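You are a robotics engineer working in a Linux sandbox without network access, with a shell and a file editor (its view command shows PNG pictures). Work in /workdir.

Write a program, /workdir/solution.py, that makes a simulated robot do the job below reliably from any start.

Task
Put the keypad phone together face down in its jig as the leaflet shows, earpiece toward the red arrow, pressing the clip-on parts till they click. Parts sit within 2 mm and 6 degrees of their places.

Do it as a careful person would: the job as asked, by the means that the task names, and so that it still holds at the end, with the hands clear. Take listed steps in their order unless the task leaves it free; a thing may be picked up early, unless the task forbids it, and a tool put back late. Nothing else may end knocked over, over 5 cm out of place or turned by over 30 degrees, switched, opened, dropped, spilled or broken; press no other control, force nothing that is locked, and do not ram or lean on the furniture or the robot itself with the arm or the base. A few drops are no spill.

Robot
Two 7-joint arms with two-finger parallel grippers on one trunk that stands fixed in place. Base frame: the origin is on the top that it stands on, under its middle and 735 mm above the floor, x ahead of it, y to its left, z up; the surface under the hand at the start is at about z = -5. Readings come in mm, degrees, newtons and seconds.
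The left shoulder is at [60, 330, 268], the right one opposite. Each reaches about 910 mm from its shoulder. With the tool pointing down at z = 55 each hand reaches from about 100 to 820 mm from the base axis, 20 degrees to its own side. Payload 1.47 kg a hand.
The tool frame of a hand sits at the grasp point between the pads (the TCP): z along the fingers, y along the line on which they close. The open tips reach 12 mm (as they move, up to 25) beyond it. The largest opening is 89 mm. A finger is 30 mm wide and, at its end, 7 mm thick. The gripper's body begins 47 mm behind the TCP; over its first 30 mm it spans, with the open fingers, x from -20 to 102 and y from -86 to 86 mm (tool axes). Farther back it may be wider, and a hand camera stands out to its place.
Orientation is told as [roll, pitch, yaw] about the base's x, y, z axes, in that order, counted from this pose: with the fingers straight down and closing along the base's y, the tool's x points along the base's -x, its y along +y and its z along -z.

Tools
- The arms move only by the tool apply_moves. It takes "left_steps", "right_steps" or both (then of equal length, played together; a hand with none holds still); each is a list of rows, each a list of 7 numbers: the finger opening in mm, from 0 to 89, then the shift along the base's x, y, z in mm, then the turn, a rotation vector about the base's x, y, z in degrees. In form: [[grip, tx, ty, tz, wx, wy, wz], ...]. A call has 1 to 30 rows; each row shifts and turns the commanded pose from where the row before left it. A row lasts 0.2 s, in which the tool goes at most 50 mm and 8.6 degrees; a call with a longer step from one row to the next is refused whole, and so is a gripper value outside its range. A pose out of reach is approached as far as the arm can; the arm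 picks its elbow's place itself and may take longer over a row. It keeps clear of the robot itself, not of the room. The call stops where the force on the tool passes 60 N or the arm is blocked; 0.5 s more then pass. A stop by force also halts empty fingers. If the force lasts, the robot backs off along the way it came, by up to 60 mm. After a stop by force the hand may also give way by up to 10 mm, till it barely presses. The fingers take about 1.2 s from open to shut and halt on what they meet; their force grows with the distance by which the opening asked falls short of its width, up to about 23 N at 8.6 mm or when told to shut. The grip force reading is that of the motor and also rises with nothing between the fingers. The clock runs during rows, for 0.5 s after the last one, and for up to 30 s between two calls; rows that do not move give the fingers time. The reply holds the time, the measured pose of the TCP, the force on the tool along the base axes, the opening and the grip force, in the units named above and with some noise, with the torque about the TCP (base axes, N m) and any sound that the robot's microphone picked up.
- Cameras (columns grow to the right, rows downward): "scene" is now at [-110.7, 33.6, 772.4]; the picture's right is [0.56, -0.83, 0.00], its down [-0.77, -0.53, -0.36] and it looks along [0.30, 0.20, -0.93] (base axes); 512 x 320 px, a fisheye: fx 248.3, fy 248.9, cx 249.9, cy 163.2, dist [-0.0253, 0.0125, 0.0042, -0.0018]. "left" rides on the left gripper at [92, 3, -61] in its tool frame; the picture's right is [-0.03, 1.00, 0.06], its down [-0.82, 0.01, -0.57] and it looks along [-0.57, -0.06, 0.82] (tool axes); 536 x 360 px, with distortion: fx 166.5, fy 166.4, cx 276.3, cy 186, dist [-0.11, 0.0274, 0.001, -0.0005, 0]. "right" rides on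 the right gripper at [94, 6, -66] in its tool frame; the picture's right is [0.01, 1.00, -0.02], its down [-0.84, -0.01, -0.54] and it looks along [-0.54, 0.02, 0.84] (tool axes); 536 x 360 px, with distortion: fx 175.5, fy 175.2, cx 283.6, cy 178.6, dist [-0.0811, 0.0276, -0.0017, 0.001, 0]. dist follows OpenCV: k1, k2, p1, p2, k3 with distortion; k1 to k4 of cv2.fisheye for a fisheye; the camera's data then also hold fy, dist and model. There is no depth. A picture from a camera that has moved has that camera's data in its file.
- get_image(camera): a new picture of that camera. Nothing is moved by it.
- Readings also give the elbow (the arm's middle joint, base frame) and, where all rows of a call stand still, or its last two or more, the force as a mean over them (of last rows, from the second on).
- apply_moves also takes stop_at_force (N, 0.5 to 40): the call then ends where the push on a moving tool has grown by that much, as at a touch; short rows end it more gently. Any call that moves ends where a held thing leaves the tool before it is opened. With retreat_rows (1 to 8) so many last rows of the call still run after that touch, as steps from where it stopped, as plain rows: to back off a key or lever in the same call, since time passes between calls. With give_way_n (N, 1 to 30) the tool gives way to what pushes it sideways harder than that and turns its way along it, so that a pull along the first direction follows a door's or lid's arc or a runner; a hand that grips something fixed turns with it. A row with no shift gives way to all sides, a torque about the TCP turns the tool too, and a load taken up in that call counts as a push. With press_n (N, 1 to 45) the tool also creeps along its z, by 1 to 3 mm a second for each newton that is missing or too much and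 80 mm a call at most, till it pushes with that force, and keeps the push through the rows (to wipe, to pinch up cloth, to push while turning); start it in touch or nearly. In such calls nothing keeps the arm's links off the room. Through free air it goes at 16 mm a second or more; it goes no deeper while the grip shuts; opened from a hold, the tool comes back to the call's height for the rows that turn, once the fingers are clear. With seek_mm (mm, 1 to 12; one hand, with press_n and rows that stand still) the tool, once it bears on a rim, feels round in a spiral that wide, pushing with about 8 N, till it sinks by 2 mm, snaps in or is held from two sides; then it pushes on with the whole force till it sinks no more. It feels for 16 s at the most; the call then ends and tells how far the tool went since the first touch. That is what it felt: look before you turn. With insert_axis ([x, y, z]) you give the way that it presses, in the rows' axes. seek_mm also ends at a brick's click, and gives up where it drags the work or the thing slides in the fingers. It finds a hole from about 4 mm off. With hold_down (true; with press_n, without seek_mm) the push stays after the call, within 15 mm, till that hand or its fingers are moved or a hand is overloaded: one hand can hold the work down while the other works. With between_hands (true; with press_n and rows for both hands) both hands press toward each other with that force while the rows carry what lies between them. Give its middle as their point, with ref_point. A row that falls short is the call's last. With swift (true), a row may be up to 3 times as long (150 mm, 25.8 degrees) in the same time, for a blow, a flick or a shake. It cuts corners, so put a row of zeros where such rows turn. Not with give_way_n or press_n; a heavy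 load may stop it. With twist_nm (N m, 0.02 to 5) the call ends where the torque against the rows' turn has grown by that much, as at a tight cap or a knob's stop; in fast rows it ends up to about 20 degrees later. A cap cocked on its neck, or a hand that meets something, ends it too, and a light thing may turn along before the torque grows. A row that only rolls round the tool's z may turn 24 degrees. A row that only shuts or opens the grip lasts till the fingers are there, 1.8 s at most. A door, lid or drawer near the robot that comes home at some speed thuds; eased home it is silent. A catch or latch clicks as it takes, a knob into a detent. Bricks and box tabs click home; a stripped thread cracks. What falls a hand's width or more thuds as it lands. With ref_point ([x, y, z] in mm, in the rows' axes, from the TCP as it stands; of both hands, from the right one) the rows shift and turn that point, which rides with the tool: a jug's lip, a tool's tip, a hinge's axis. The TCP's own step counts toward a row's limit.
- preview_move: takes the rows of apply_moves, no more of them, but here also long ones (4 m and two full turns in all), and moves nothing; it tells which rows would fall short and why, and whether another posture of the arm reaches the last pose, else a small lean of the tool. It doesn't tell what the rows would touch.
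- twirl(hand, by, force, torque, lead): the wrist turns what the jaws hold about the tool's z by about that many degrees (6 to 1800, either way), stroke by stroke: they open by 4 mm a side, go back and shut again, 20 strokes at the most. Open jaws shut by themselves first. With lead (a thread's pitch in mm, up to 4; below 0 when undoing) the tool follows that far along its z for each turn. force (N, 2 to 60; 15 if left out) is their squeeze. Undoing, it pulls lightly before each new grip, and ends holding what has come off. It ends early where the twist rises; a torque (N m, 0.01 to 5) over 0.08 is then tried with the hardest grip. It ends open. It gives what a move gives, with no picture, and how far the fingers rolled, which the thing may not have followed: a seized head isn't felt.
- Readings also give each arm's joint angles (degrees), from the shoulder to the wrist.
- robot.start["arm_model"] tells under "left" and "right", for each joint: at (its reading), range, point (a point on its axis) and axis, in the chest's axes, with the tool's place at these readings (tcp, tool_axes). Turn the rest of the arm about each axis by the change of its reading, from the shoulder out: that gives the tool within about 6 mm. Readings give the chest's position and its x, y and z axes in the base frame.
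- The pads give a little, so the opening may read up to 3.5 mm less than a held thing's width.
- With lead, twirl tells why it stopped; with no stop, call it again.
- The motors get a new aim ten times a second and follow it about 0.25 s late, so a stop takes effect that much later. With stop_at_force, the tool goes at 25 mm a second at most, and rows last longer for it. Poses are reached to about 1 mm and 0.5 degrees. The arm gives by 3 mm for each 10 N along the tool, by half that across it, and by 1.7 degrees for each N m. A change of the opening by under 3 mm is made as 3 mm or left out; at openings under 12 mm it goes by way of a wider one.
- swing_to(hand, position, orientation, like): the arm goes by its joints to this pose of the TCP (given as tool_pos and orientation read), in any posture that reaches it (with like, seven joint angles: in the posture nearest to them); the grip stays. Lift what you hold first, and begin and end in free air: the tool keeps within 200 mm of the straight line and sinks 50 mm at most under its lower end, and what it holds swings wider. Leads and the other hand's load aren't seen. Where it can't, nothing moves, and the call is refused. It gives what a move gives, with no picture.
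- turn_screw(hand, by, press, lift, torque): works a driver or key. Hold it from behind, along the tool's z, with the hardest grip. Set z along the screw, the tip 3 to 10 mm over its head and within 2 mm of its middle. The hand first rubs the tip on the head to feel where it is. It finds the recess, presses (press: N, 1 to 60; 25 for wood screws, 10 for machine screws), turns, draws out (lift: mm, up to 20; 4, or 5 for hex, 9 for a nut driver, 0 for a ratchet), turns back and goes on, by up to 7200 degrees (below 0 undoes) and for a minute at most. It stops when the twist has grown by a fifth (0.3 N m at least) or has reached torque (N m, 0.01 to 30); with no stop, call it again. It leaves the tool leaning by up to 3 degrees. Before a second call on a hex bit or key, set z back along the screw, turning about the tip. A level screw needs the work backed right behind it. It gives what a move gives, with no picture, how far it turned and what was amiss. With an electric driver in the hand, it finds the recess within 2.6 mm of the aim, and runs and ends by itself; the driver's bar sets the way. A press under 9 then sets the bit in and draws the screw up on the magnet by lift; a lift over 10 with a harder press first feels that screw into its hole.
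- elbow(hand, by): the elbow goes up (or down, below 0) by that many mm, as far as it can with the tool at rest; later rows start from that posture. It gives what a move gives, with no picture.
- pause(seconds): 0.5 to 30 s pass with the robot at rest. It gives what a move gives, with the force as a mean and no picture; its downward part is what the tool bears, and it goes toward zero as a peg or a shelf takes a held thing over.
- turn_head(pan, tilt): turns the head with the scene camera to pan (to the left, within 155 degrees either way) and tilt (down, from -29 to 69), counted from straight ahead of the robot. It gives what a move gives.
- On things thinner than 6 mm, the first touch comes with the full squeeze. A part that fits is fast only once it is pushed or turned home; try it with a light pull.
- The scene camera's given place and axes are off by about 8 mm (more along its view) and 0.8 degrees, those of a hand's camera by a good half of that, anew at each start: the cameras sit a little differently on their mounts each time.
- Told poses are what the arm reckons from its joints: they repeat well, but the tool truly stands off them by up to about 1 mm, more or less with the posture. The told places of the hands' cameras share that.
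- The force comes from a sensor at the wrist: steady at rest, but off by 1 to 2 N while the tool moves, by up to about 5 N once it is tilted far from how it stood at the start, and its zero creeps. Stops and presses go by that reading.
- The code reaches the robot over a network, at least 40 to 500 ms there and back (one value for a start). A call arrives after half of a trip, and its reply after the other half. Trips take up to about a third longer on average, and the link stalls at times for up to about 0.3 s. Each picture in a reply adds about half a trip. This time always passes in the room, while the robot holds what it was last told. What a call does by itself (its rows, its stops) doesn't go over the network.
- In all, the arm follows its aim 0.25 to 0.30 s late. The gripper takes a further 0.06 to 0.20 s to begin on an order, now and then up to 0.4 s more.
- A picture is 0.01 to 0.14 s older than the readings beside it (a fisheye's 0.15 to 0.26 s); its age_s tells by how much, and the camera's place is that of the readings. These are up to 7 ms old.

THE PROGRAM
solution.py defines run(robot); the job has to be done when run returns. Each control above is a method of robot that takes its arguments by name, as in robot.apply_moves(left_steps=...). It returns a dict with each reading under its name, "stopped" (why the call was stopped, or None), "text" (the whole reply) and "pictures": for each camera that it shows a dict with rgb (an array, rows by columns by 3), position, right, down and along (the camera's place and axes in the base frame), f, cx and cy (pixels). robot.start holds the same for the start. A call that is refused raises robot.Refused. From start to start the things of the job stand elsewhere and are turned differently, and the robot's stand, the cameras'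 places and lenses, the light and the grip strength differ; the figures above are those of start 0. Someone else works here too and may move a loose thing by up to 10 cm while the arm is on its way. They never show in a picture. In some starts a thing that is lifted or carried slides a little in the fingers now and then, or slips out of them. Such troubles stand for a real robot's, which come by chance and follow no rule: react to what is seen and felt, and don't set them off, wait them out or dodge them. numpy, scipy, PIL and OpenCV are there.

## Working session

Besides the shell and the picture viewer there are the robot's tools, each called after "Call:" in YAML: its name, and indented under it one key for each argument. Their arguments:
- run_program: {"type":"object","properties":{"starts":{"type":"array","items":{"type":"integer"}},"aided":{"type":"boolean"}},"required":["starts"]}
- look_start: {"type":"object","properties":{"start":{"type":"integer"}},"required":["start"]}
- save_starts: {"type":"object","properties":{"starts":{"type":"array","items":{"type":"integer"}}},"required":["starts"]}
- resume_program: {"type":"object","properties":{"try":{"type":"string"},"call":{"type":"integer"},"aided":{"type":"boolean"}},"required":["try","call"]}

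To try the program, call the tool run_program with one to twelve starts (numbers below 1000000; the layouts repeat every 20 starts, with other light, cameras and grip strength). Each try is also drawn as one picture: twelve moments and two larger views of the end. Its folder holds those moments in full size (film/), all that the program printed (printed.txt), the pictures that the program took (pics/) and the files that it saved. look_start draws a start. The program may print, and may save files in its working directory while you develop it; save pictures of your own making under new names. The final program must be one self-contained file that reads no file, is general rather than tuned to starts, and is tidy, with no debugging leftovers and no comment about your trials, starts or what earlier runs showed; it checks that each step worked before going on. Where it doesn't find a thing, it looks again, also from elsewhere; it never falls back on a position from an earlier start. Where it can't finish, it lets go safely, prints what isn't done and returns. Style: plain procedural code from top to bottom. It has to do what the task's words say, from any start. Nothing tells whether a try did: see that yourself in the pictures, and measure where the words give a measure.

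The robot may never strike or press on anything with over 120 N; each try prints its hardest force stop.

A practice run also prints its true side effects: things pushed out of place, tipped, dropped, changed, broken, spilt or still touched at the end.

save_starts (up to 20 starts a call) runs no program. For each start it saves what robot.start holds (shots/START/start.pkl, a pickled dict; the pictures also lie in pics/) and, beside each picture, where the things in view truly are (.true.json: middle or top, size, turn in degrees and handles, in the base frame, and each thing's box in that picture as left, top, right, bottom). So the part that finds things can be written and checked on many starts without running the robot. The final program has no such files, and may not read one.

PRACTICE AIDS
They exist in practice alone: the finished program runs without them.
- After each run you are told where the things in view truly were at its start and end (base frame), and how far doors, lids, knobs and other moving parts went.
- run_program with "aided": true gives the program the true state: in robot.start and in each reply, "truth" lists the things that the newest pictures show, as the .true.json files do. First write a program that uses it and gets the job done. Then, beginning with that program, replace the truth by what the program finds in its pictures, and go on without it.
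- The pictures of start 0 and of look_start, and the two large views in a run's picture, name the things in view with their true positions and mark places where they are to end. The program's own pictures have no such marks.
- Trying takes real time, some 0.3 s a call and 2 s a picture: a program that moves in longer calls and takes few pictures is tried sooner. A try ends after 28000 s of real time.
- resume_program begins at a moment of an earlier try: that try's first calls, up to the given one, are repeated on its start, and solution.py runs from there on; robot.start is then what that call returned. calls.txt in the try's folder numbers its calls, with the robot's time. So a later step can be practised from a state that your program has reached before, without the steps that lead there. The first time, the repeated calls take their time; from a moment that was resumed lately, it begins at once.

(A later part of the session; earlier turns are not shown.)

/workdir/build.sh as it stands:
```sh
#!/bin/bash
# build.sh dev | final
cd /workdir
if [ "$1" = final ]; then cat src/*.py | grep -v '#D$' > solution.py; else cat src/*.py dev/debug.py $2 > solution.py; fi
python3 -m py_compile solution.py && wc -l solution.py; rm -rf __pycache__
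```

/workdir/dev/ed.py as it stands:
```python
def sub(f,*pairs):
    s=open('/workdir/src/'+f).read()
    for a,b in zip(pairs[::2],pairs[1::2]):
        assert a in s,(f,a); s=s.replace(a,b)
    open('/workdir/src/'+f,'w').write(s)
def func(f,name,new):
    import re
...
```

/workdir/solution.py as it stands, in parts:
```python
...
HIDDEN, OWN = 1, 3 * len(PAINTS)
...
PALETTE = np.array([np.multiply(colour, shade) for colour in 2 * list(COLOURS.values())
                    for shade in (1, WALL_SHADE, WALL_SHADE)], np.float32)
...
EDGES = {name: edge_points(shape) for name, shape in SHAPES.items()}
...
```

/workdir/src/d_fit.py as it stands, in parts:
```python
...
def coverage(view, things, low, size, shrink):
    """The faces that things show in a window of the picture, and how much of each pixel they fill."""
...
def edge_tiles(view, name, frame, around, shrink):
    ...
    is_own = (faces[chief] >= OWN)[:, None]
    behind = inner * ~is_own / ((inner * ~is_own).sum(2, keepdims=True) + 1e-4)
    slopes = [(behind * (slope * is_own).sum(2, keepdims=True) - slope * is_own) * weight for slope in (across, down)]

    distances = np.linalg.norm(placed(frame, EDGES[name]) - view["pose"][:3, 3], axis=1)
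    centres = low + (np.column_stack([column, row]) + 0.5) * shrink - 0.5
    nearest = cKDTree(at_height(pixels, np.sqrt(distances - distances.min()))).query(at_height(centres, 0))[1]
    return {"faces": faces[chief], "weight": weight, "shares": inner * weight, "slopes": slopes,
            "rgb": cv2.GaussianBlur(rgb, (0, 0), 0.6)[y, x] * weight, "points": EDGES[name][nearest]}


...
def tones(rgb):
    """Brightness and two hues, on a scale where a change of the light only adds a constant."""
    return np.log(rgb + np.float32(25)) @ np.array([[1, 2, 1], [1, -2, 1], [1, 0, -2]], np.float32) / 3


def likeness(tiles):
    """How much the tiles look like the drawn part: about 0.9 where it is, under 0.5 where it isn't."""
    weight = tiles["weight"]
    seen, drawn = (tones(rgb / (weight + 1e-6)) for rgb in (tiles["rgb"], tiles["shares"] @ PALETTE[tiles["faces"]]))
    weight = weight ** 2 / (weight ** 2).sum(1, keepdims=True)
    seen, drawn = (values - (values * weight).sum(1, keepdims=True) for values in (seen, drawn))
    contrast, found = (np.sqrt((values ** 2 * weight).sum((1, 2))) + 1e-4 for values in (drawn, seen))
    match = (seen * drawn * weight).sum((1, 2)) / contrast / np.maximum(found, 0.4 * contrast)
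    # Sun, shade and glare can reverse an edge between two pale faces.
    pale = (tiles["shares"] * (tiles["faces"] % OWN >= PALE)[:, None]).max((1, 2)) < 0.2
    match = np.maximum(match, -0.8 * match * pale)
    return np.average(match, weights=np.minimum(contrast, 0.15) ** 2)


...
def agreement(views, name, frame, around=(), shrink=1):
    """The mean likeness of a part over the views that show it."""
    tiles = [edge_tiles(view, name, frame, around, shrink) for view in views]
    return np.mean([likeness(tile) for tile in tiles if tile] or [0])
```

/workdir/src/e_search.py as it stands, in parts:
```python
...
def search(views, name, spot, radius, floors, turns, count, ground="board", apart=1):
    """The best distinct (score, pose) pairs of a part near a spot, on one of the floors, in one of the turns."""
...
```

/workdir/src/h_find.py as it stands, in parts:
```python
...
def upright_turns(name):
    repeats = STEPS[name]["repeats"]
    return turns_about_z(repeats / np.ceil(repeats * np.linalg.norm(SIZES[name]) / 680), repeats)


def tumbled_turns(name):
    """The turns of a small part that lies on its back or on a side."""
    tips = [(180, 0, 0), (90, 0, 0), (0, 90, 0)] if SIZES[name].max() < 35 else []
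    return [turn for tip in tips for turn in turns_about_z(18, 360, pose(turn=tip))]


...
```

```bash
cd /workdir && cat src/h_find.py src/z_run.py dev/debug.py
```

```text
# ---------------------------------------------------------------- finding the parts

def assembly(cell, without=None):
    """The jig and the parts that sit in it, as (name, pose) pairs."""
    return [(name, cell["places"]["jig"] @ frame) for name, frame in others(cell["seated"], without)]


def upright_turns(name):
    repeats = STEPS[name]["repeats"]
    return turns_about_z(repeats / np.ceil(repeats * np.linalg.norm(SIZES[name]) / 680), repeats)


def tumbled_turns(name):
    """The turns of a small part that lies on its back or on a side."""
    tips = [(180, 0, 0), (90, 0, 0), (0, 90, 0)] if SIZES[name].max() < 35 else []
    return [turn for tip in tips for turn in turns_about_z(18, 360, pose(turn=tip))]


def best_of(found):
    return max(found, key=lambda pair: pair[0])


def best_fit(views, name, guesses, leeway, around):
    """The best (agreement, pose) that the guessed poses lead to."""
    stages = (3, 2, 2, 1, 1, 1) if SIZES[name].max() > 50 else (2, 1, 1, 1, 1)
    frames = [fit(views, name, guess, leeway, around, stages) for guess in guesses]
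    return best_of((agreement(views, name, frame, around), frame) for frame in frames)


def scan(cell, views, name):
    """The best (agreement, pose) of a part anywhere in the views."""
    floor, rough = cell["floor"] + PEDESTAL, []
    for view in views:
        eye, along = view["pose"][:3, 3], view["pose"][:3, 2]
        spot = eye + along * 0.7 * (floor - eye[2]) / along[2]
        rough += [(*pair, view) for pair in search([view], name, spot, 150, [floor], upright_turns(name), 2)]
    found = []
    for _, frame, view in sorted(rough, key=lambda entry: -entry[0])[:5]:
        guesses = search([view], name, frame[:3, 3], SIZES[name][0] / 2, [floor], upright_turns(name), 2)
        found.append(best_fit([view], name, [guess for _, guess in guesses], (4, 4, 2, 1, 1, 8), assembly(cell)))
        if found[-1][0] > PLAIN:
            break
    return best_of(found)


def survey(cell, views, names):
    """Note where the parts lie; look again from the other side for those that aren't clear."""
    found = {name: scan(cell, views, name) for name in names}
    unclear = [name for name in names if found[name][0] < SURE]
    if unclear:
        views = [view for hand in hands_in_turn(cell) for view in sweep(cell, hand, False)]
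        found.update({name: best_of([found[name], scan(cell, views, name)]) for name in unclear})
    for name, (score, frame) in found.items():
        cell["places"].pop(name, None)
        if score > LIKELY:
            cell["places"][name] = frame
    say("survey", *[f"{n[:7]} {s:.2f}" + (f" {off(n, F)}" if F is not None and truth(n) and (np.abs(off(n, F)[:3]).max() > 4) else "") + "," for n, (s, F) in found.items()])  #D


def hands_in_turn(cell):
    return sorted(SIDES, key=lambda hand: hand != cell["working"])


def strain(cell, hand, frame):
    """How ill a pose suits a hand: from 100 on, it is out of reach, or too close to the leaflet or the robot."""
    reach, twist = reach_of(hand, frame[:3, 3]), abs(twist_of(hand, frame))
    rim = placed(frame, [(-115, 0, 0), (0, 90, 0), (0, -90, 0), (90, 0, 0)])
    ahead = placed(np.linalg.inv(cell["bench"]), rim[:3])[:, 1].max()
    cramped = min(np.linalg.norm(rim[:, :2] - post, axis=1).min() for post in [(0, 0), *SHOULDERS.values()])
    barred = any(hand == other and np.linalg.norm(between(spot, frame)) < 30 for other, spot in cell["barred"])
    return (100 * (barred or not NEAREST < reach < FARTHEST) + 100 * (ahead > 195) + 100 * (cramped < 85)
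            + 3 * max(twist - 140, 0) + reach / 50 + twist / 100 + max(140 - cramped, 0) / 5)


def close_views(cell, hand, over, length):
    """A steep view and then a slanting one of what lies under a pose of the hand."""
    over = level_pose((*over[:2, 3], max(cell["floor"] + 58, over[2, 3] + 22)), yaw_of(over))
    beyond = 70 - length / 4
    spots = [over @ pose(shift) for shift in [(beyond, 0, 0), (25, 45, 0), (25, -45, 0), (0, 50, 0), (0, -50, 0)]]
    cell["grip"][hand], views = 89, []
    for spot in (min(spots, key=lambda spot: strain(cell, hand, spot) // 100), over):
        hop(cell, hand, spot)
        views.append(take_view(cell, hand))
    return views


def level_leeway(mm):
    return mm, mm, 0.001, 0.001, 0.001, mm


def track_jig(cell, views, leeway, nearby):
    """Follow small shifts of the jig and of the large parts in it. Tells how well the views agree."""
    around = [pair for pair in assembly(cell) if pair[0] not in HOSTS] + nearby
    riders = [pair for pair in assembly(cell, "jig") if pair[0] in HOSTS]
    was = cell["places"]["jig"]  #D
    jig = cell["places"]["jig"] = fit(views, "jig", cell["places"]["jig"], level_leeway(leeway), around,
                                      (3, 2, 1, 1, 1)[2 * (leeway < 1):], riders)
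    for name, _ in riders[-1:]:
        frame = fit(views, name, jig @ cell["seated"][name], level_leeway(min(leeway, 0.05)),
                    assembly(cell, name) + nearby, (1, 1))
        cell["seated"][name] = np.linalg.solve(jig, frame)
    DBG["jig"] = f"jig {between(was, jig)[[0, 1, 5]]} " + " ".join(str(between(STEPS[n]["seat"], cell["seated"][n])[[0, 1, 5]]) for n, _ in riders[-1:])  #D
    return agreement(views, "jig", jig, assembly(cell, "jig") + nearby)


def check_jig(cell, hand, yaw):
    """Measure the jig with this hand's camera, and look for it if it isn't in its place any more."""
    use(cell, hand)
    for _ in range(3):
        views = close_views(cell, hand, cell["places"]["jig"] @ level_pose((0, 0, 50), yaw), SIZES["jig"][1])
        score = track_jig(cell, views, 3, [])
        say("check", hand, DBG["jig"], round(score, 2))  #D
        if score > SURE:
            cell["checked"] = hand
            return
        found = find_jig(cell, hand)
        cell["places"]["jig"] = level_pose((*found[:2, 3], cell["floor"]), yaw_of(found))
    raise Trouble("the jig can't be measured")


def rests(cell, heights, name, frame):
    """Whether a part can lie like this: neither sunk into other things nor floating over them."""
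    solid = cv2.erode(heights, np.ones((9, 9)))
    solid[solid < cell["floor"] + PEDESTAL + 1] = cell["floor"] - 8
    points = np.concatenate([EDGES[name], SURFACES[name] * (1, 1, 0)])
    return (clearance(solid, frame, points) > -3
            and clearance(np.maximum(heights, cell["floor"] + PEDESTAL), frame, points) < 3)


def hunt(cell, views, name, last):
    """The best (agreement, pose) of a part, where it was last or lying anyhow about there."""
    spot, heights, around = middle_of(name, last), height_map(cell, name, 2), assembly(cell)

    def judged(guesses, leeway):
        score, frame = best_fit(views, name, [guess for _, guess in guesses], leeway, around)
        return score * (1 if rests(cell, heights, name, frame) else 0.7), frame

    found = [judged(search(views, name, spot, 10, [placed(last, EDGES[name])[:, 2].min()],
                           turns_about_z(3, 12, last), 1), (4, 4, 4, 3, 3, 8))]
    if found[0][0] > SURE and lies_flat(name, found[0][1]):
        return found[0]
    say("  near", round(found[0][0], 2), off(name, found[0][1]))  #D
    leans = [pose(turn=np.multiply(axis, size)) for axis in [(1, 0, 0), (0, 1, 0)] for size in (-24, -11, 11, 24)]
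    rough = [(*pair, ground) for turns in (upright_turns(name), tumbled_turns(name)) for ground in ("board", "case")
             for pair in search(views[:1], name, spot, 60, cell["floor"] + np.array([12, 2, 22]), turns, 3, ground)]
    for _, frame, ground in sorted(rough, key=lambda entry: -entry[0])[:8]:
        under = heights[map_cells(placed(frame, SURFACES[name]))]
        floors = np.arange(max(under.min() - 8, cell["floor"]), max(under.max(), cell["floor"] + PEDESTAL) + 3, 2)
        found.append(judged(search(views, name, middle_of(name, frame), 12, floors, [frame, *(frame @ leans)],
                                   2, ground, apart=0.25), (4, 4, 4, 9, 9, 9)))
        say("     ", ground, round(_, 2), round(found[-1][0], 2), off(name, found[-1][1]), round(found[-1][1][2, 2], 1)) if DBG.get("verbose") else 0  #D
        if found[-1][0] > PLAIN:
            break
    return best_of(found)


def lies_flat(name, frame):
    return frame[2, 2] > 0 and tilt_of(frame) < 0.6 + 70 / SIZES[name].max()


def locate(cell, name):
    """Find from close by exactly how a part lies, with the hand that suits it best."""
    for _ in range(4):
        if name not in cell["places"]:
            survey(cell, [view for hand in hands_in_turn(cell) for view in sweep(cell, hand, True)], [name])
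        if name not in cell["places"]:
            break
        hand, jaws, last = choose_grasp(cell, name)
        if cell["checked"] != hand:
            check_jig(cell, hand, jaws)
        spot, views, frame = middle_of(name, last), [], last
        first, *rest = [level_pose(spot + (0, 0, 20), yaw_of(last) + jaws + turn) for turn in (0, 90, -90, 180)]
        second = min(rest, key=lambda over: strain(cell, hand, over) // 30)
        for over in sorted([first, second], key=lambda over: strain(cell, hand, over) // 100):
            views = close_views(cell, hand, over, SIZES[name].max()) + views
            DBG["jig"] = ""  #D
            if np.all(np.abs(placed(np.linalg.inv(cell["places"]["jig"]), spot)) < (50, 85, 60)):
                track_jig(cell, views, 3, [(name, frame)])
            score, frame = hunt(cell, views, name, frame)
            say("locate", name, hand, round(score, 2), off(name, frame), "foot", round(frame[2, 3] - cell["floor"], 2), "" if frame[2, 2] > 0.9 else round(frame[2, 2], 1), DBG["jig"]); DBG["views"][-1]["scene"] = assembly(cell) + [(name, frame)]; DBG["views"][-1]["last"] = last  #D
            near = np.linalg.norm((middle_of(name, frame) - spot)[:2]) < 20
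            if score > SURE or (score > LIKELY and not near):
                break
        cell["places"][name] = laid_flat(cell, views, name, frame) if lies_flat(name, frame) else frame
        if score < LIKELY:
            del cell["places"][name]
        elif near:
            return
    raise Missing(f"the {name} is nowhere to be seen")


def laid_flat(cell, views, name, frame):
    """The pose of a part that lies flat, on a known surface if it is near enough to one."""
    foot = frame[2, 3] - cell["floor"]
    known = min(0, PEDESTAL, PLATE, STEPS[name]["seat"][2, 3], key=lambda level: abs(level - foot))
    guess = level_pose((*frame[:2, 3], cell["floor"] + (known if abs(known - foot) < 0.9 else foot)), yaw_of(frame))
    return fit(views, name, guess, level_leeway(2), assembly(cell), (1, 1, 1))


def prepare(cell):
    for hand in SIDES:
        park(cell, hand)
    views = []
    for hand in ("right", "left"):
        tag("cal")  #D
        calibrate(cell, hand)
        cell.setdefault("bench", cell["places"]["jig"])
        tag("out")  #D
        views += sweep(cell, hand, True)
    survey(cell, views, STEPS)
    cell["pedestals"] = np.concatenate([placed(frame, SURFACES[name])[:, :2] for name, frame in cell["places"].items()])


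def run(robot):
    cell = {"robot": robot, "reading": robot.start, "grip": dict.fromkeys(SIDES, 89), "working": None, "clicks": 0,
            "mount": {}, "blur": dict.fromkeys(SIDES, 0.9), "floor": TABLE_Z + 8, "floors": {}, "places": {},
            "seated": {"jig": np.eye(4)}, "load": None, "checked": None, "spots": [], "barred": []}
    cell["aim"] = {hand: hand_pose(cell, hand) for hand in SIDES}
    if resume(cell): return assemble(cell)  #D
    prepare(cell)
    assemble(cell)


def assemble(cell):
    for name in STEPS:
        if name in cell["seated"]: continue  #D
        mount_part(cell, name)


import pickle, time, traceback, os
np.set_printoptions(precision=2, suppress=True, linewidth=200)
DBG = {"views": [], "tag": "", "truth": {}, "log": [], "n": 0, "states": []}
TN = {'jig': 'phone jig', 'circuit board': 'green circuit board', 'battery': 'small battery', 'back cover': 'orange back cover'}
def say(*a): print(f"[{DBG['n']} v{len(DBG['views'])-1}]", *a, flush=True)
def tag(t): DBG["tag"] = t
def keep(view):
    v = dict(view, tag=DBG["tag"], truth=dict(DBG["truth"]), call=DBG["n"]); v["rgb"] = cv2.imencode(".png", v["rgb"])[1]; v["clear"] = np.packbits(v["clear"])
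    DBG["views"].append(v)
def truth(name):
    t = DBG["truth"].get(TN.get(name, name))
    return t and (t["centre"], t["yaw"], t["tilt"], t["foot_top_z"])
def off(name, frame):
    t = truth(name)
    if not t: return np.r_[middle_of(name, frame), yaw_of(frame), tilt_of(frame)].round(1)
    return np.r_[middle_of(name, frame) - t[0], wrapped(yaw_of(frame) - t[1]), tilt_of(frame), t[2]].round(1)
def snapshot(cell, label):
    DBG["states"].append((DBG["n"], label, pickle.dumps({k: v for k, v in cell.items() if k not in ("robot", "reading")})))
class Spy:
    def __init__(s, robot): s.r = robot; s.start = robot.start; s.Refused = robot.Refused; s.note("start", {}, robot.start)
    def note(s, name, kw, r):
        for t in r.get("truth") or []: DBG["truth"][t["name"]] = t
        DBG["log"].append((DBG["n"], name, kw, {k: v for k, v in r.items() if k not in ("pictures", "truth", "arm_model")}))
        for l in r["text"].split("\n"):
            if "sound" in l or "click" in l or "thud" in l: say("SOUND", l[:150])
        return r
    def __getattr__(s, name):
        def call(**kw):
            DBG["n"] += 1
            return s.note(name, kw, getattr(s.r, name)(**kw))
        return call
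_run = run
def run(robot):
    t = time.time()
    try: _run(Spy(robot))
    except Exception: print("\n".join(l for l in traceback.format_exc().split("\n") if not set(l) <= set(" ~^"))[-700:])
    pickle.dump(DBG, open("dbg.pkl", "wb"))
    print(" " * 3000 + f"real {time.time()-t:.0f} cpu {time.process_time():.0f} views {len(DBG['views'])}")
RESUME = None
def resume(cell):
    if RESUME: cell.update(pickle.loads(RESUME[1])); DBG["n"] = RESUME[0]
    return bool(RESUME)
```

```bash
cd /workdir && cat src/i_job.py; cat dev/res.py dev/ed.py dev/t5.py dev/lg.py dev/sv.py
```

```text
# ---------------------------------------------------------------- keeping clear of things

MAP_CORNER, MAP_SIZE = np.array([0, -700]), np.array([900, 1400])


def map_cells(points):
    return tuple(np.clip(np.round(points[:, :2] - MAP_CORNER), 0, MAP_SIZE - 1).astype(int).T)


def height_map(cell, without, margin, lowest=0):
    """For each square millimetre, the top of what is known to stand within the margin of it."""
    loose = [pair for pair in others(cell["places"], without) if pair[0] not in cell["seated"]]
    points = np.concatenate([placed(frame, SURFACES[name]) for name, frame in assembly(cell) + loose]
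                            + [at_height(cell["pedestals"], cell["floor"] + PEDESTAL)])
    heights = np.full(MAP_SIZE, cell["floor"] + lowest, np.float32)
    np.maximum.at(heights, map_cells(points), points[:, 2])
    return cv2.dilate(heights, np.ones((2 * margin + 1,) * 2))


def box_points(low, high):
    return np.stack(np.meshgrid(*np.linspace(low, high, 7).T), -1).reshape(-1, 3)


def hand_points(opening):
    """Points all over the fingers, the gripper's body, its camera and the wrist."""
    boxes = gripper_boxes(opening) + [((-110, -25, 45), (-20, 25, 80)), ((-45, -45, 95), (45, 45, 280))]
    return np.concatenate([box_points(*box) for box in boxes])


def clearance(heights, tool, points):
    """How far the hand can sink before one of the points that ride with it touches something."""
    points = placed(tool, points)
    return (points[:, 2] - heights[map_cells(points)]).min()


def loaded_points(cell, hand):
    name, held = cell["load"]
    return np.concatenate([hand_points(opening_of(cell, hand)), placed(held, SURFACES[name] * (1, 1, 0)),
                           placed(held, SURFACES[name])])


# ---------------------------------------------------------------- taking, carrying and setting down

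SPARE = 5


def width_across(name, jaws):
    return SIZES[name][0 if jaws % 180 else 1]


def grasp_on(name, jaws):
    """The hand's pose in the frame of the part that it is to put in."""
    step = STEPS[name]
    return level_pose((*step["shift"], step["tips"] + tip_reach(width_across(name, jaws))), jaws)


def like_poses(name, frame):
    return [frame @ level_pose((0, 0, 0), turn) for turn in range(0, 360, STEPS[name]["repeats"])]


def choose_grasp(cell, name, hands=SIDES):
    """The hand, the jaws' yaw and the one of the part's like poses that suit both its place and its seat."""
    seat = seat_of(cell, name)
    options = [(hand, jaws, frame) for hand in hands for jaws in STEPS[name]["jaws"]
               for frame in like_poses(name, cell["places"][name])]

    def cost(hand, jaws, frame):
        tools = [level_pose(place[:3, 3], yaw_of(place)) @ grasp_on(name, jaws) for place in (frame, seat)]
        return (sum(strain(cell, hand, tool) for tool in tools) + 8 * (hand != cell["working"])
                + abs(wrapped(2 * (yaw_of(frame) - yaw_of(seat)))) / 9
                + abs(wrapped(yaw_of(tools[0]) - yaw_of(cell["aim"][hand]))) / 60)

    return min(options, key=lambda option: cost(*option))


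def lower(cell, hand, goal, speed=12):
    """Lower the hand to the goal with care; after a touch it backs off a little. Tells how far short it is."""
    if move(cell, hand, goal, speed, touch=4):
        move(cell, hand, raised(cell["aim"][hand], 1), 10)
    return hand_pose(cell, hand)[2, 3] - goal[2, 3]


def settle(cell, hand, goal):
    """The arm comes to rest up to a millimetre off its aim, anew each time: bob till it is at the goal."""
    for _ in range(6):
        if np.all(np.abs(between(goal, hand_pose(cell, hand))[:3]) < (0.8, 0.6, 0.3)):
            return
        move(cell, hand, raised(goal, 3), 15)
        lower(cell, hand, goal, 8)


def grip(cell, hand, name, goal, width, short):
    """Close the fingers on a part at the goal, or so many millimetres short of it. Tells whether they got there."""
    squeeze, frame = STEPS[name]["squeeze"], cell["places"][name]
    cell["grip"][hand] = width + SPARE
    hop(cell, hand, goal @ pose((0, 0, SIZES[name][2] + 10)))
    left = lower(cell, hand, goal)
    if left > short:
        say("  blocked", round(left, 1))  #D
        return False
    if left < 1:
        settle(cell, hand, goal)
    set_grip(cell, hand, width - squeeze if squeeze else 0)
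    move(cell, hand, cell["aim"][hand], rest=1)
    say("grip", hand, "opening", opening_of(cell, hand), cell["reading"][hand + "_finger_force"], between(goal, hand_pose(cell, hand)), force_on(cell, hand))  #D
    held = np.linalg.solve(hand_pose(cell, hand), frame)
    held[:3, :3] = goal[:3, :3].T @ frame[:3, :3]
    cell["load"] = name, pose((0, -middle_of(name, held)[1], 0)) @ held
    if abs(opening_of(cell, hand) - width) > 2.5:
        release(cell, hand)
        raise Trouble(f"the fingers didn't close on the {name}")
    return True


def pick(cell, name):
    """Take a part the way it is to be put in. Tells whether it lay so that this could be done."""
    hand, jaws, frame = choose_grasp(cell, name, [cell["working"]])
    cell["places"][name] = frame
    goal, width = frame @ grasp_on(name, jaws), width_across(name, jaws)
    goal = raised(goal, max(0, cell["floor"] + 0.5 + tip_reach(width) - goal[2, 3]))
    if (not lies_flat(name, frame) or strain(cell, hand, goal) >= 100
            or clearance(height_map(cell, name, 2), goal, hand_points(width + SPARE - 3)) < -0.5
            or not grip(cell, hand, name, goal, width, 1.5 - min(STEPS[name]["tips"], 0))):
        return False
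    if abs(opening_of(cell, hand) - width) > abs(opening_of(cell, hand) - width_across(name, jaws + 90)) + 0.1:
        release(cell, hand)
        cell["places"][name] = frame @ level_pose((0, 0, 0), 90)
        raise Trouble(f"the {name} lies crosswise")
    return True


def carry(cell, hand, goal):
    """Bring the loaded hand over the goal, just above what stands on the way, so that nothing can fall far."""
    heights, points = height_map(cell, cell["load"][0], 9, PEDESTAL), loaded_points(cell, hand)
    start = cell["aim"][hand]
    path = [start, *path_to(cell, hand, start, at_level(goal, start[2, 3]), 70)]
    lifts = [4 - clearance(heights, tool, points) for tool in path]
    path = [raised(tool, max(lift - 3 * max(abs(row - index) - 1, 0) for row, lift in enumerate(lifts)))
            for index, tool in enumerate(path)]
    if move(cell, hand, path[0], 20, touch=6):
        release(cell, hand)
        raise Trouble("the part is caught")
    follow(cell, hand, path + path[-1:])


def release(cell, hand, slack=6):
    """Let go of the load, note where it is, and draw the fingers back."""
    name, held = cell["load"]
    cell["places"][name], cell["load"] = hand_pose(cell, hand) @ held, None
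    set_grip(cell, hand, opening_of(cell, hand) + slack)
    move(cell, hand, raised(cell["aim"][hand], SIZES[name][2] + 8), 25)


def pitch_to_right(held):
    """The hand's turn about its jaws' axis that sets the held part upright, from -45 to 315 degrees."""
    return (np.degrees(np.arctan2(-held[0, 2], held[2, 2])) + 45) % 360 - 45


def rough_grasps(cell, name, frame):
    """Ways to take a part however it lies, the best first: (cost, hand, the hand's pose, width, depth of the grip)."""
    heights, options = height_map(cell, name, 2), []
    across = range(0, 360, 180 if STEPS[name]["squeeze"] else min(STEPS[name]["repeats"], 90))
    for turn in across:
        axis = (frame @ level_pose((0, 0, 0), turn))[:3, 0]
        width = np.ptp(placed(frame, EDGES[name]) @ axis)
        if width > 70 or abs(axis[2]) > 0.65:
            continue
        over = (level_pose(middle_of(name, frame), np.degrees(np.arctan2(-axis[0], axis[1])))
                @ pose(turn=(np.degrees(np.arcsin(axis[2])), 0, 0)))
        pitch = pitch_to_right(np.linalg.solve(over, frame))
        over = over @ pose(turn=(0, -10 * (pitch > 135), 0))
        body = placed(np.linalg.solve(over, frame), EDGES[name])
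        for shift in np.array([0, -0.5, 0.5, -1, 1]) * max(12, body[:, 0].max() / 2):
            sides = body[(abs(body[:, 0] - shift) < 14) & (abs(body[:, 1]) > width / 2 - 1), 2]
            tool = over @ pose((shift, 0, sides.min() + tip_reach(width)))
            lift = max(0, 0.7 - clearance(heights, tool, hand_points(width + SPARE - 3)))
            depth = np.ptp(sides) - lift
            cost = (8 * max(3 - depth, 0) + 15 * abs(axis[2]) + abs(shift + 10 * (pitch > 45)) / 4
                    + 30 * (pitch > 225))
            options += [(cost + strain(cell, hand, tool) + 15 * (hand != cell["working"]), hand,
                         tool @ pose((0, 0, lift)), width, depth) for hand in SIDES]
    return sorted((option for option in options if option[0] < 100 and option[4] > 2), key=lambda option: option[0])


def set_down(cell, hand):
    """Lay the load on a free spot of the board, as nearly upright as the hand can turn it."""
    name, held = cell["load"]
    points, heights = loaded_points(cell, hand), height_map(cell, name, 22)
    lean = pose(turn=(0, np.clip(pitch_to_right(held), -15, 65) if pitch_to_right(held) < 225 else 0, 0))
    turn = level_pose((0, 0, 0), yaw_of(cell["bench"]) + 90 + 90 * SIDES[hand]) @ lean
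    foot = np.r_[middle_of(name, turn @ held)[:2], placed(turn, points)[:, 2].min()]
    spots = [np.r_[placed(cell["bench"], (x, y, 0))[:2], cell["floor"]] for x in range(-280, 281, 20) for y in (100, -125)]

    def cost(tool):
        tried = sum(np.linalg.norm(tool[:2, 3] - spot) < 50 for spot in cell["spots"])
        return (10 * -clearance(heights, tool, points) + strain(cell, hand, tool) + 10 * tried
                + 100 * (reach_of(hand, tool[:3, 3]) < 6 * tilt_of(tool)) + np.linalg.norm(between(cell["aim"][hand], tool)[:3]) / 20)

    goal = min((pose(spot - foot) @ turn for spot in spots), key=cost)
    say("set down", name, np.linalg.solve(cell["bench"], goal)[:2, 3], "pitch", round(pitch_to_right(held)), "cost", round(cost(goal)))  #D
    cell["spots"].append(goal[:2, 3])
    carry(cell, hand, level_pose(goal[:3, 3], yaw_of(goal)))
    carry(cell, hand, goal)
    lower(cell, hand, raised(goal, -4), 8)
    release(cell, hand)


def drag(cell, hand, name):
    """Draw a part by a light touch on its top to where the fingers have more room."""
    frame, heights = cell["places"][name], height_map(cell, name, 2)
    solid = cv2.erode(heights, np.ones((7, 7)))
    top = np.r_[middle_of(name, frame)[:2], placed(frame, EDGES[name])[:, 2].max() + tip_reach(0)]

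    def cost(shift):
        grasps = rough_grasps(cell, name, shift @ frame)
        return (grasps[0][0] if grasps else 100) + 50 * max(-1 - clearance(solid, shift @ frame, EDGES[name]), 0)

    ways = turns_about_z(45, 360, cell["places"]["jig"])
    shift = min((pose(8 * way[:3, 0]) for way in ways), key=cost)
    tool = min((level_pose(top, yaw_of(way)) for way in ways[::2]), key=lambda tool: strain(cell, hand, tool)
               - 20 * min(1, *(clearance(heights, spot, hand_points(0)) for spot in (tool, shift @ tool))))
    say("drag", name, between(cell["places"]["jig"], shift @ cell["places"]["jig"])[:2], round(cost(shift)))  #D
    cell["grip"][hand] = 0
    hop(cell, hand, raised(tool, 8))
    if move(cell, hand, raised(tool, -4), 4, touch=3):
        move(cell, hand, raised(cell["aim"][hand], -0.8), 4)
        say("  drag", force_on(cell, hand))  #D
        move(cell, hand, shift @ cell["aim"][hand], 5, touch=6)
        say("  drag", force_on(cell, hand), between(tool, hand_pose(cell, hand)))  #D
        cell["places"][name] = shift @ frame
    move(cell, hand, raised(cell["aim"][hand], 8), 15)


def lay_out(cell, name):
    """Take a part that lies askew, overturned or hemmed in, and lay it down where it is free."""
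    tried = []
    for _, hand, tool, width, depth in rough_grasps(cell, name, cell["places"][name]):
        if len(tried) > 5 or any(np.linalg.norm(between(other, tool)[:3]) < 3
                                 and abs(other[:3, 1] @ tool[:3, 1]) > 0.8 for other in tried):
            continue
        tried.append(tool)
        say("lay out", name, hand, "cost", round(_), "width", round(width), "depth", round(depth, 1), "tilt", round(tilt_of(tool)))  #D
        use(cell, hand)
        if grip(cell, hand, name, tool, width, max(depth - 1.5, 0.8)):
            return set_down(cell, hand)
    drag(cell, cell["working"], name)


# ---------------------------------------------------------------- putting a part in

def seat_of(cell, name):
    host = STEPS[name]["host"]
    host_seat = STEPS[host]["seat"] if host in STEPS else np.eye(4)
    return cell["places"]["jig"] @ cell["seated"].get(host, host_seat) @ np.linalg.solve(host_seat, STEPS[name]["seat"])


def sight(cell, hand):
    """Measure in one picture the seat and how the load sits in the hand."""
    (name, held), tool = cell["load"], hand_pose(cell, hand)
    tag(name + " sight")  #D
    views = [take_view(cell, hand)]
    score = track_jig(cell, views, 0.1, [(name, tool @ held)])
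    frame = fit(views, name, tool @ held, (0.1, 0.1, 0.05, 0.2, 0.2, 0.05), assembly(cell), (1, 1, 1))
    say("  sight", DBG["jig"], round(score, 2), "held", between(tool @ held, frame), round(agreement(views, name, frame, assembly(cell)), 2), off(name, frame) if truth(name) else ""); DBG["views"][-1]["scene"] = assembly(cell) + [(name, frame)]  #D
    if not STEPS[name]["squeeze"]:
        cell["load"] = name, np.linalg.solve(tool, frame)


def insert(cell, hand):
    """Dab the load on its seat till it sinks in, each time where the opening most likely is."""
    name = cell["load"][0]
    depth = STEPS[name]["depth"]
    offsets = np.stack(np.meshgrid(*[np.linspace(-3, 3, 61)] * 2), -1)
    chances = (1 + ((offsets / (0.7, 0.5)) ** 2).sum(2)) ** -1.5
    goal = seat_of(cell, name) @ np.linalg.inv(cell["load"][1])
    if STEPS[name]["lead"]:
        carry(cell, hand, pose(STEPS[name]["lead"] * cell["places"]["jig"][:3, 1]) @ goal)
    carry(cell, hand, goal)
    lower(cell, hand, raised(goal, depth + 3))
    sight(cell, hand)
    goal = seat_of(cell, name) @ np.linalg.inv(cell["load"][1])
    for _ in range(16):
        best = offsets.reshape(-1, 2)[cv2.GaussianBlur(chances, (0, 0), 3.5).argmax()]
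        aim = goal @ pose((*best, 0))
        follow(cell, hand, [at_level(cell["aim"][hand], goal[2, 3] + depth + 3), raised(aim, depth + 3),
                            raised(aim, depth + 1.5)])
        move(cell, hand, raised(aim, -2), 3, touch=2.5)
        reached = between(goal, hand_pose(cell, hand))
        say("  dab", best, reached, force_on(cell, hand))  #D
        if reached[2] < 0.45 * depth:
            return
        inside = 1 / (1 + np.exp((np.abs(offsets - reached[:2]) - 0.4) / 0.08))
        chances *= 1 - 0.9 * inside.prod(2)


def pat(cell, hand, name):
    """Touch a part in its seat with the shut fingers. Tells how much higher it is than it should be."""
    step = STEPS[name]
    spot = *np.divide(step["shift"], 4), step["pat"] + tip_reach(0)
    spots = [seat_of(cell, name) @ level_pose(spot, yaw) for yaw in (0, 180)]
    goal = min(spots, key=lambda spot: strain(cell, hand, spot) + abs(between(cell["aim"][hand], spot)[5]) / 60)
    cell["grip"][hand] = 0
    hop(cell, hand, raised(goal, 10))
    move(cell, hand, raised(goal, -3), 5, touch=4)
    excess = between(goal, hand_pose(cell, hand))[2]
    say("  pat", between(goal, hand_pose(cell, hand))[:3], force_on(cell, hand))  #D
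    cell["clicks"] = 0
    while force_on(cell, hand)[2] < (44 if step["clips"] else 12 if name in ("earpiece", "battery", "camera", "circuit board", "ringer speaker") else -9):
        move(cell, hand, raised(cell["aim"][hand], -1.5), 4)
        say("    press", between(goal, hand_pose(cell, hand))[:3], force_on(cell, hand), opening_of(cell, hand))  #D
        if cell["clicks"]:
            break
    move(cell, hand, raised(goal, 10), 15)
    return excess * 0


def sits(cell, name):
    """Whether the part was seen lying in its seat."""
    misses = [np.abs(between(seat_of(cell, name), frame)) for frame in like_poses(name, cell["places"][name])]
    say("  sits?", min((between(seat_of(cell, name), frame) for frame in like_poses(name, cell["places"][name])), key=lambda m: abs(m[5]))) if misses[0][:2].max() < 15 else 0  #D
    return any(np.all(miss < (1.5, 1.5, 3.5, 9, 9, 5 if STEPS[name]["repeats"] > 30 else 16)) for miss in misses)


def recover(cell):
    """After a trouble, free the working hand."""
    hand, cell["checked"] = cell["working"], None
    if cell["load"] and opening_of(cell, hand) > cell["grip"][hand] + 0.5:
        set_down(cell, hand)
    elif cell["load"]:
        release(cell, hand)


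def mount_part(cell, name):
    """Work on a part till it sits in its seat."""
    for _ in range(6):
        try:
            snapshot(cell, name); tag(name); say("==", name) if _ == 0 else 0  #D
            if cell["load"]:
                recover(cell)
            locate(cell, name)
            hand = cell["working"]
            if sits(cell, name) and pat(cell, hand, name) < 0.8:
                frame = min(like_poses(name, cell["places"][name]), key=lambda frame: abs(between(seat_of(cell, name), frame)[5]))
                cell["seated"][name] = at_level(np.linalg.solve(cell["places"]["jig"], frame), STEPS[name]["seat"][2, 3])
                return
            if pick(cell, name):
                insert(cell, hand)
                release(cell, hand, STEPS[name]["slack"])
            else:
                lay_out(cell, name)
        except Trouble as trouble:
            print(f"{name}: {trouble}")
    raise Trouble(f"the {name} isn't in its seat")
# res.py RUN label [extra.py] -> builds solution.py that resumes at the snapshot; prints the call number
import sys,pickle,glob,os
d=glob.glob('/workdir/runs/'+sys.argv[1])[-1]; S=[s for s in pickle.load(open(d+'/dbg.pkl','rb'))['states'] if s[1].startswith(sys.argv[2]) or str(s[0])==sys.argv[2]][0]
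open('/tmp/res.py','w').write(f'RESUME = ({S[0]}, {S[2]!r})\n'+(open(sys.argv[3]).read() if len(sys.argv)>3 else ''))
os.system('/workdir/build.sh dev /tmp/res.py'); print(os.path.basename(d),'call',S[0])
def sub(f,*pairs):
    s=open('/workdir/src/'+f).read()
    for a,b in zip(pairs[::2],pairs[1::2]):
        assert a in s,(f,a); s=s.replace(a,b)
    open('/workdir/src/'+f,'w').write(s)
def func(f,name,new):
    import re
    s=open('/workdir/src/'+f).read(); a=s.index('def '+name+'('); m=re.search(r'\n\n\n',s[a:]); b=a+m.start() if m else len(s)-1
    open('/workdir/src/'+f,'w').write(s[:a]+new.strip('\n')+s[b:] if new else s[:a]+s[b+3:])
# hunt test: t5.py RUN idx... (index of second close view)
exec(open('/workdir/dev/lib.py').read())
D=load(sys.argv[1]); C=pickle.loads(D['states'][0][2])
PLAIN=SURE=2; DBG['verbose']=1
for i in eval('['+sys.argv[2]+']'):
    C=pickle.loads([s for s in D['states'] if s[0]<D['views'][i]['call']][-1][2])
    V=D['views'][i-1:i+1]; S=V[1]['scene']; n,F=S[-1]; DBG['truth']=V[1]['truth']
    C['places']['jig']=S[0][1]; C['seated']={a:np.linalg.solve(S[0][1],b) for a,b in S[:-1]}; C['floor']=S[0][1][2,3]
    t=time.time(); s,f=hunt(C,V,n,V[1].get("last",F)); print(i,n,round(s,2),off(n,f),round(time.time()-t,1))
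# lg.py RUN first last : compact call log
import sys,pickle,glob,numpy as np
np.set_printoptions(precision=1,suppress=True,linewidth=200)
D=pickle.load(open(glob.glob('/workdir/runs/'+sys.argv[1])[-1]+'/dbg.pkl','rb')); last=None
for n,name,kw,r in D['log']:
    h='left' if 'left_steps' in kw else 'right'
    if int(sys.argv[2])<=n<=int(sys.argv[3]) and name=='apply_moves':
        R=np.array(kw[h+'_steps'])
        print(n,h[0],len(R),'g%.0f'%R[0,0],'cmd',R[:,1:4].sum(0),'got',np.subtract(r[h+'_tool_pos'],last[h+'_tool_pos']),'z',r[h+'_tool_pos'][2],'F',np.array(r[h+'_force']),'w',r[h+'_grip_width'],r[h+'_finger_force'],kw.get('stop_at_force',''),(r['stopped'] or '')[:int(sys.argv[4]) if len(sys.argv)>4 else 20])
    if 'left_tool_pos' in r: last=r
# sv.py RUN idx,idx,.. [cols] [margin] : raw + overlay of the scene's last thing
exec(open('/workdir/dev/lib.py').read())
D=load(sys.argv[1]); ims=[]; m=int(sys.argv[4]) if len(sys.argv)>4 else 25
for i in eval('['+sys.argv[2]+']'):
    v=D['views'][i]; S=v.get('scene') or D['views'][i+1]['scene']
    ims+=[overlay(v,*S[-1],S[:-1],N=300,lines=l,gain=1.5,margin=m,marks=False) for l in (0,1)]
mont(ims,int(sys.argv[3]) if len(sys.argv)>3 else 4)
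```

```bash
cd /workdir && cat > /tmp/e.py <<'EOF'
exec(open('/workdir/dev/ed.py').read())
sub('h_find.py','''    rough = [(*pair, ground) for turns in (upright_turns(name), tumbled_turns(name)) for ground in ("board", "case")
             for pair in search(views[:1], name, spot, 60, cell["floor"] + np.array([12, 2, 22]), turns, 3, ground)]
    for _, frame, ground in sorted(rough, key=lambda entry: -entry[0])[:8]:
''','''    rough = [(*pair, ground) for turns, count in [(upright_turns(name), 3), (tumbled_turns(name), 2)]
             for ground in ("board", "case")
             for pair in search(views[:1], name, spot, 60, cell["floor"] + np.array([12, 2, 22]), turns, count, ground)]
    for _, frame, ground in sorted(rough, key=lambda entry: -entry[0]):
''')
EOF
python3 /tmp/e.py; ./build.sh dev; python3 dev/t5.py 016_start24 25,29; python3 dev/res.py 016_start24 424
```

```text
1416 solution.py
[0 v-1]   near 0.68 [-0.1 -0.2  0.5 -0.7  1.5  0. ]
[0 v-1]       board 0.73 0.0 [-38.3  21.3 -11.3  87.   79.    0. ] 0.2
[0 v-1]       case 0.72 0.0 [-38.3  21.3 -11.3  87.   79.    0. ] 0.2
[0 v-1]       board 0.71 0.0 [-39.4 -33.2  -9.3 -93.   79.    0. ] -0.2
[0 v-1]       case 0.71 0.45 [  -7.5  -59.7   -6.7 -144.8   77.2    0. ] -0.2
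[0 v-1]       case 0.57 0.7 [ -0.2  -0.2   0.5 179.3   1.    0. ] 1.0
[0 v-1]       board 0.46 0.68 [ -53.6   11.4    1.6 -178.7    9.1    0. ] 1.0
[0 v-1]       board 0.44 0.42 [ 35.1  26.5  -7.  175.5  17.    0. ] 1.0
[0 v-1]       case 0.43 0.26 [ 29.2  29.9 -13.4 172.5  26.8   0. ] 0.9
[0 v-1]       case 0.43 0.25 [  9.7 -25.8  -5.3 177.5  12.1   0. ] 1.0
[0 v-1]       board 0.43 0.61 [-53.7 -22.    2.6 178.9   8.3   0. ] 1.0
25 earpiece 0.7 [ -0.2  -0.2   0.5 179.3   1.    0. ] 4.1
[0 v-1]   near 0.58 [-12.3  10.3  -2.6  -3.7   4.8   0. ]
[0 v-1]       case 0.68 0.4 [ 33.8  31.9 -24.2  15.2  69.6   0. ] -0.3
[0 v-1]       board 0.68 0.52 [-51.7 -21.9   5.2  63.1  87.    0. ] -0.1
[0 v-1]       case 0.68 0.0 [-68.1 -23.2  -3.7   7.4  67.4   0. ] -0.4
[0 v-1]       board 0.67 0.0 [-41.2  21.4 -11.3  88.   79.    0. ] 0.2
[0 v-1]       case 0.6 0.66 [   0.4    0.3    1.  -179.9    0.4    0. ] 1.0
[0 v-1]       board 0.5 0.43 [ 35.4  24.9  -6.2 176.1  16.    0. ] 1.0
[0 v-1]       board 0.49 0.66 [-51.9  10.8   3.5 178.4  10.8   0. ] 1.0
[0 v-1]       case 0.49 0.25 [ 29.3  30.  -12.9 174.2  25.6   0. ] 0.9
[0 v-1]       case 0.48 0.23 [ 27.2 -50.1 -13.1 176.1  24.4   0. ] 0.9
[0 v-1]       board 0.46 0.67 [-53.6 -22.3   2.4 177.3  15.4   0. ] 1.0
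29 earpiece 0.67 [-53.6 -22.3   2.4 177.3  15.4   0. ] 4.1
1417 solution.py
016_start24 call 424
```

```bash
cd /workdir && cat > /tmp/e.py <<'EOF'
exec(open('/workdir/dev/ed.py').read())
sub('d_fit.py','''            "rgb": cv2.GaussianBlur(rgb, (0, 0), 0.6)[y, x] * weight, "points": EDGES[name][nearest]}
''','''            "rgb": cv2.GaussianBlur(rgb, (0, 0), 0.6)[y, x] * weight, "points": EDGES[name][nearest],
            "window": (low, size, shrink), "pixels": (y, x)}
''')
func('d_fit.py','likeness','''
def resemblance(tiles, drawn):
    """How much each tile resembles a drawing of it (1 at best), and the contrast in that drawing."""
    weight = tiles["weight"]
    seen, drawn = (tones(rgb / (weight + 1e-6)) for rgb in (tiles["rgb"], drawn))
    weight = weight ** 2 / (weight ** 2).sum(1, keepdims=True)
    seen, drawn = (values - (values * weight).sum(1, keepdims=True) for values in (seen, drawn))
    contrast, found = (np.sqrt((values ** 2 * weight).sum((1, 2))) + 1e-4 for values in (drawn, seen))
    return (seen * drawn * weight).sum((1, 2)) / contrast / np.maximum(found, 0.4 * contrast), contrast


def likeness(view, tiles, around):
    """How much the tiles look like the drawn part: about 0.9 where it is, under 0.5 where it isn't."""
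    match, contrast = resemblance(tiles, tiles["shares"] @ PALETTE[tiles["faces"]])
    # Sun, shade and glare can reverse an edge between two pale faces.
    pale = (tiles["shares"] * (tiles["faces"] % OWN >= PALE)[:, None]).max((1, 2)) < 0.2
    match = np.maximum(match, -0.8 * match * pale)
    # Edges that are better explained without the part speak against it.
    faces, shares = coverage(view, around, *tiles["window"])
    rival, _ = resemblance(tiles, np.tensordot(shares, PALETTE[faces], (0, 0))[tiles["pixels"]] * tiles["weight"])
    return np.average(match - np.maximum(rival - np.maximum(match, 0.3), 0), weights=np.minimum(contrast, 0.15) ** 2)
''')
sub('d_fit.py','''    return np.mean([likeness(tile) for tile in tiles if tile] or [0])''','''    return np.mean([likeness(view, tile, around) for view, tile in zip(views, tiles) if tile] or [0])''')
EOF
python3 /tmp/e.py; ./build.sh dev; python3 dev/t5.py 016_start24 1,25,29 | cut -c1-90; grep -n likeness dev/*.py | head; python3 dev/res.py 016_start24 424
```

```text
1425 solution.py
[0 v-1]   near 0.57 [ -24.1    1.8    0.7 -179.6    2.     0. ]
[0 v-1]       board 0.6 0.76 [ 0.5  0.3  0.6 -0.8  0.3  0. ] 1.0
[0 v-1]       board 0.54 0.61 [ -24.4    1.6    1.3 -178.6    4.5    0. ] 1.0
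[0 v-1]       board 0.53 0.57 [-24.    1.9   1.  179.6   2.    0. ] 1.0
[0 v-1]       case 0.51 0.76 [ 0.5  0.4  0.6 -0.8  0.3  0. ] 1.0
[0 v-1]       case 0.49 0.6 [ -24.3    1.7    1.3 -179.3    3.9    0. ] 1.0
[0 v-1]       case 0.43 0.58 [-23.9   2.1   1.  179.3   4.4   0. ] 1.0
1 display 0.76 [ 0.5  0.3  0.6 -0.8  0.3  0. ] 3.8
[0 v-1]   near 0.68 [-0.1 -0.2  0.5 -0.7  1.5  0. ]
[0 v-1]       board 0.73 0.0 [-38.3  21.3 -11.3  87.   79.    0. ] 0.2
[0 v-1]       case 0.72 0.0 [-38.3  21.3 -11.3  87.   79.    0. ] 0.2
[0 v-1]       board 0.71 0.0 [-39.4 -33.2  -9.3 -93.   79.    0. ] -0.2
[0 v-1]       case 0.71 0.24 [  -7.5  -59.7   -6.7 -144.8   77.2    0. ] -0.2
[0 v-1]       case 0.57 0.7 [ -0.2  -0.2   0.5 179.3   1.    0. ] 1.0
[0 v-1]       board 0.46 0.62 [ -53.6   11.4    1.6 -178.7    9.1    0. ] 1.0
[0 v-1]       board 0.44 0.31 [ 35.1  26.5  -7.  175.5  17.    0. ] 1.0
[0 v-1]       case 0.43 0.26 [ 29.2  29.9 -13.4 172.5  26.8   0. ] 0.9
[0 v-1]       case 0.43 0.04 [  9.7 -25.8  -5.3 177.5  12.1   0. ] 1.0
[0 v-1]       board 0.43 0.49 [-53.7 -22.    2.6 178.9   8.3   0. ] 1.0
25 earpiece 0.7 [ -0.2  -0.2   0.5 179.3   1.    0. ] 4.3
[0 v-1]   near 0.53 [-12.3  10.3  -2.6  -3.7   4.8   0. ]
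[0 v-1]       case 0.68 0.37 [ 33.8  31.9 -24.2  15.2  69.6   0. ] -0.3
[0 v-1]       board 0.68 0.42 [-51.7 -21.9   5.2  63.1  87.    0. ] -0.1
[0 v-1]       case 0.68 0.0 [-68.1 -23.2  -3.7   7.4  67.4   0. ] -0.4
[0 v-1]       board 0.67 0.0 [-41.2  21.4 -11.3  88.   79.    0. ] 0.2
[0 v-1]       case 0.6 0.66 [   0.4    0.3    1.  -179.9    0.4    0. ] 1.0
[0 v-1]       board 0.5 0.31 [ 35.4  24.9  -6.2 176.1  16.    0. ] 1.0
[0 v-1]       board 0.49 0.6 [-51.9  10.8   3.5 178.4  10.8   0. ] 1.0
[0 v-1]       case 0.49 0.25 [ 29.3  30.  -12.9 174.2  25.6   0. ] 0.9
[0 v-1]       case 0.48 0.2 [ 27.2 -50.1 -13.1 176.1  24.4   0. ] 0.9
[0 v-1]       board 0.46 0.6 [-53.6 -22.3   2.4 177.3  15.4   0. ] 1.0
29 earpiece 0.66 [   0.4    0.3    1.  -179.9    0.4    0. ] 4.2
1426 solution.py
016_start24 call 424
```

Call:
resume_program:
  try: "016_start24"
  call: 424
  aided: true

```text
start 24: the program ran to its end; ended at 894 s after 121 calls; force stops 0; side effects: the hand isn't clear of kp board; picture: runs/017_start24/film.png
truly, at the start (base frame, mm): front shell middle [275.0, 137.0, 21.0], turned 96.0 degrees; display middle [226.0, 223.0, 19.0], turned -93.0 degrees; keypad middle [301.0, 227.0, 19.0], turned -82.0 degrees; round menu key middle [223.0, 294.0, 19.0], turned -87.0 degrees; green call key middle [278.0, 297.0, 19.0], turned -87.0 degrees; red call key middle [333.0, 299.0, 19.0], turned -87.0 degrees; earpiece middle [364.0, 232.0, 18.0], turned 103.0 degrees; green circuit board middle [279.0, -86.0, 17.0], turned 78.0 degrees; camera middle [398.0, -81.0, 19.0], turned 111.0 degrees; ringer speaker middle [415.0, -146.0, 18.0], turned -113.0 degrees; rear frame middle [284.0, -179.0, 22.0], turned -97.0 degrees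; small battery middle [412.0, -239.0, 19.0], turned 177.0 degrees; orange back cover middle [292.0, -271.0, 20.0], turned 92.0 degrees; keypad phone leaflet middle [589.0, 36.0, 129.0], turned -89.0 degrees; phone jig middle [315.0, 23.0, 17.0], turned -87.0 degrees; keypad phone parts board middle [320.0, 23.0, 11.0], turned -87.0 degrees
truly, at the end (base frame, mm): front shell middle [339.0, 13.0, 29.0], turned -91.0 degrees; display middle [367.0, 12.0, 28.0], turned -92.0 degrees; keypad middle [306.0, 14.0, 28.0], turned -91.0 degrees; round menu key middle [336.0, 13.0, 28.0], turned -96.0 degrees; green call key middle [335.0, -5.0, 28.0], turned -91.0 degrees; red call key middle [336.0, 30.0, 28.0], turned -91.0 degrees; earpiece middle [394.0, 12.0, 29.0], turned 88.0 degrees; green circuit board middle [298.0, -86.0, 17.0], turned 74.0 degrees; camera middle [416.0, -96.0, 19.0], turned 107.0 degrees; ringer speaker middle [427.0, -162.0, 18.0], turned -117.0 degrees; rear frame middle [295.0, -186.0, 22.0], turned -101.0 degrees; small battery middle [419.0, -255.0, 19.0], turned 173.0 degrees; orange back cover middle [297.0, -279.0, 20.0], turned 88.0 degrees; keypad phone parts board middle [344.0, 13.0, 11.0], turned -91.0 degrees; phone jig middle [340.0, 13.0, 17.0], turned -91.0 degrees; keypad phone leaflet middle [593.0, 35.0, 129.0], turned -90.0 degrees
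                                                                                                                                                                                                                                                                                                                                                                                                                                                                                                                                                                                                                                                                                                                                                                                                                                                                                                                                                                                                                                                                                                                                                                                                                                                                                                                                                                                                                                                                                                                                                                                                                                                                                                                                                                                                                                                                                                                                                                                                                                                                                                                                                                                                                                                                                                                                                                                                                                                                                                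                                                                            real 235 cpu 7 views 19
```

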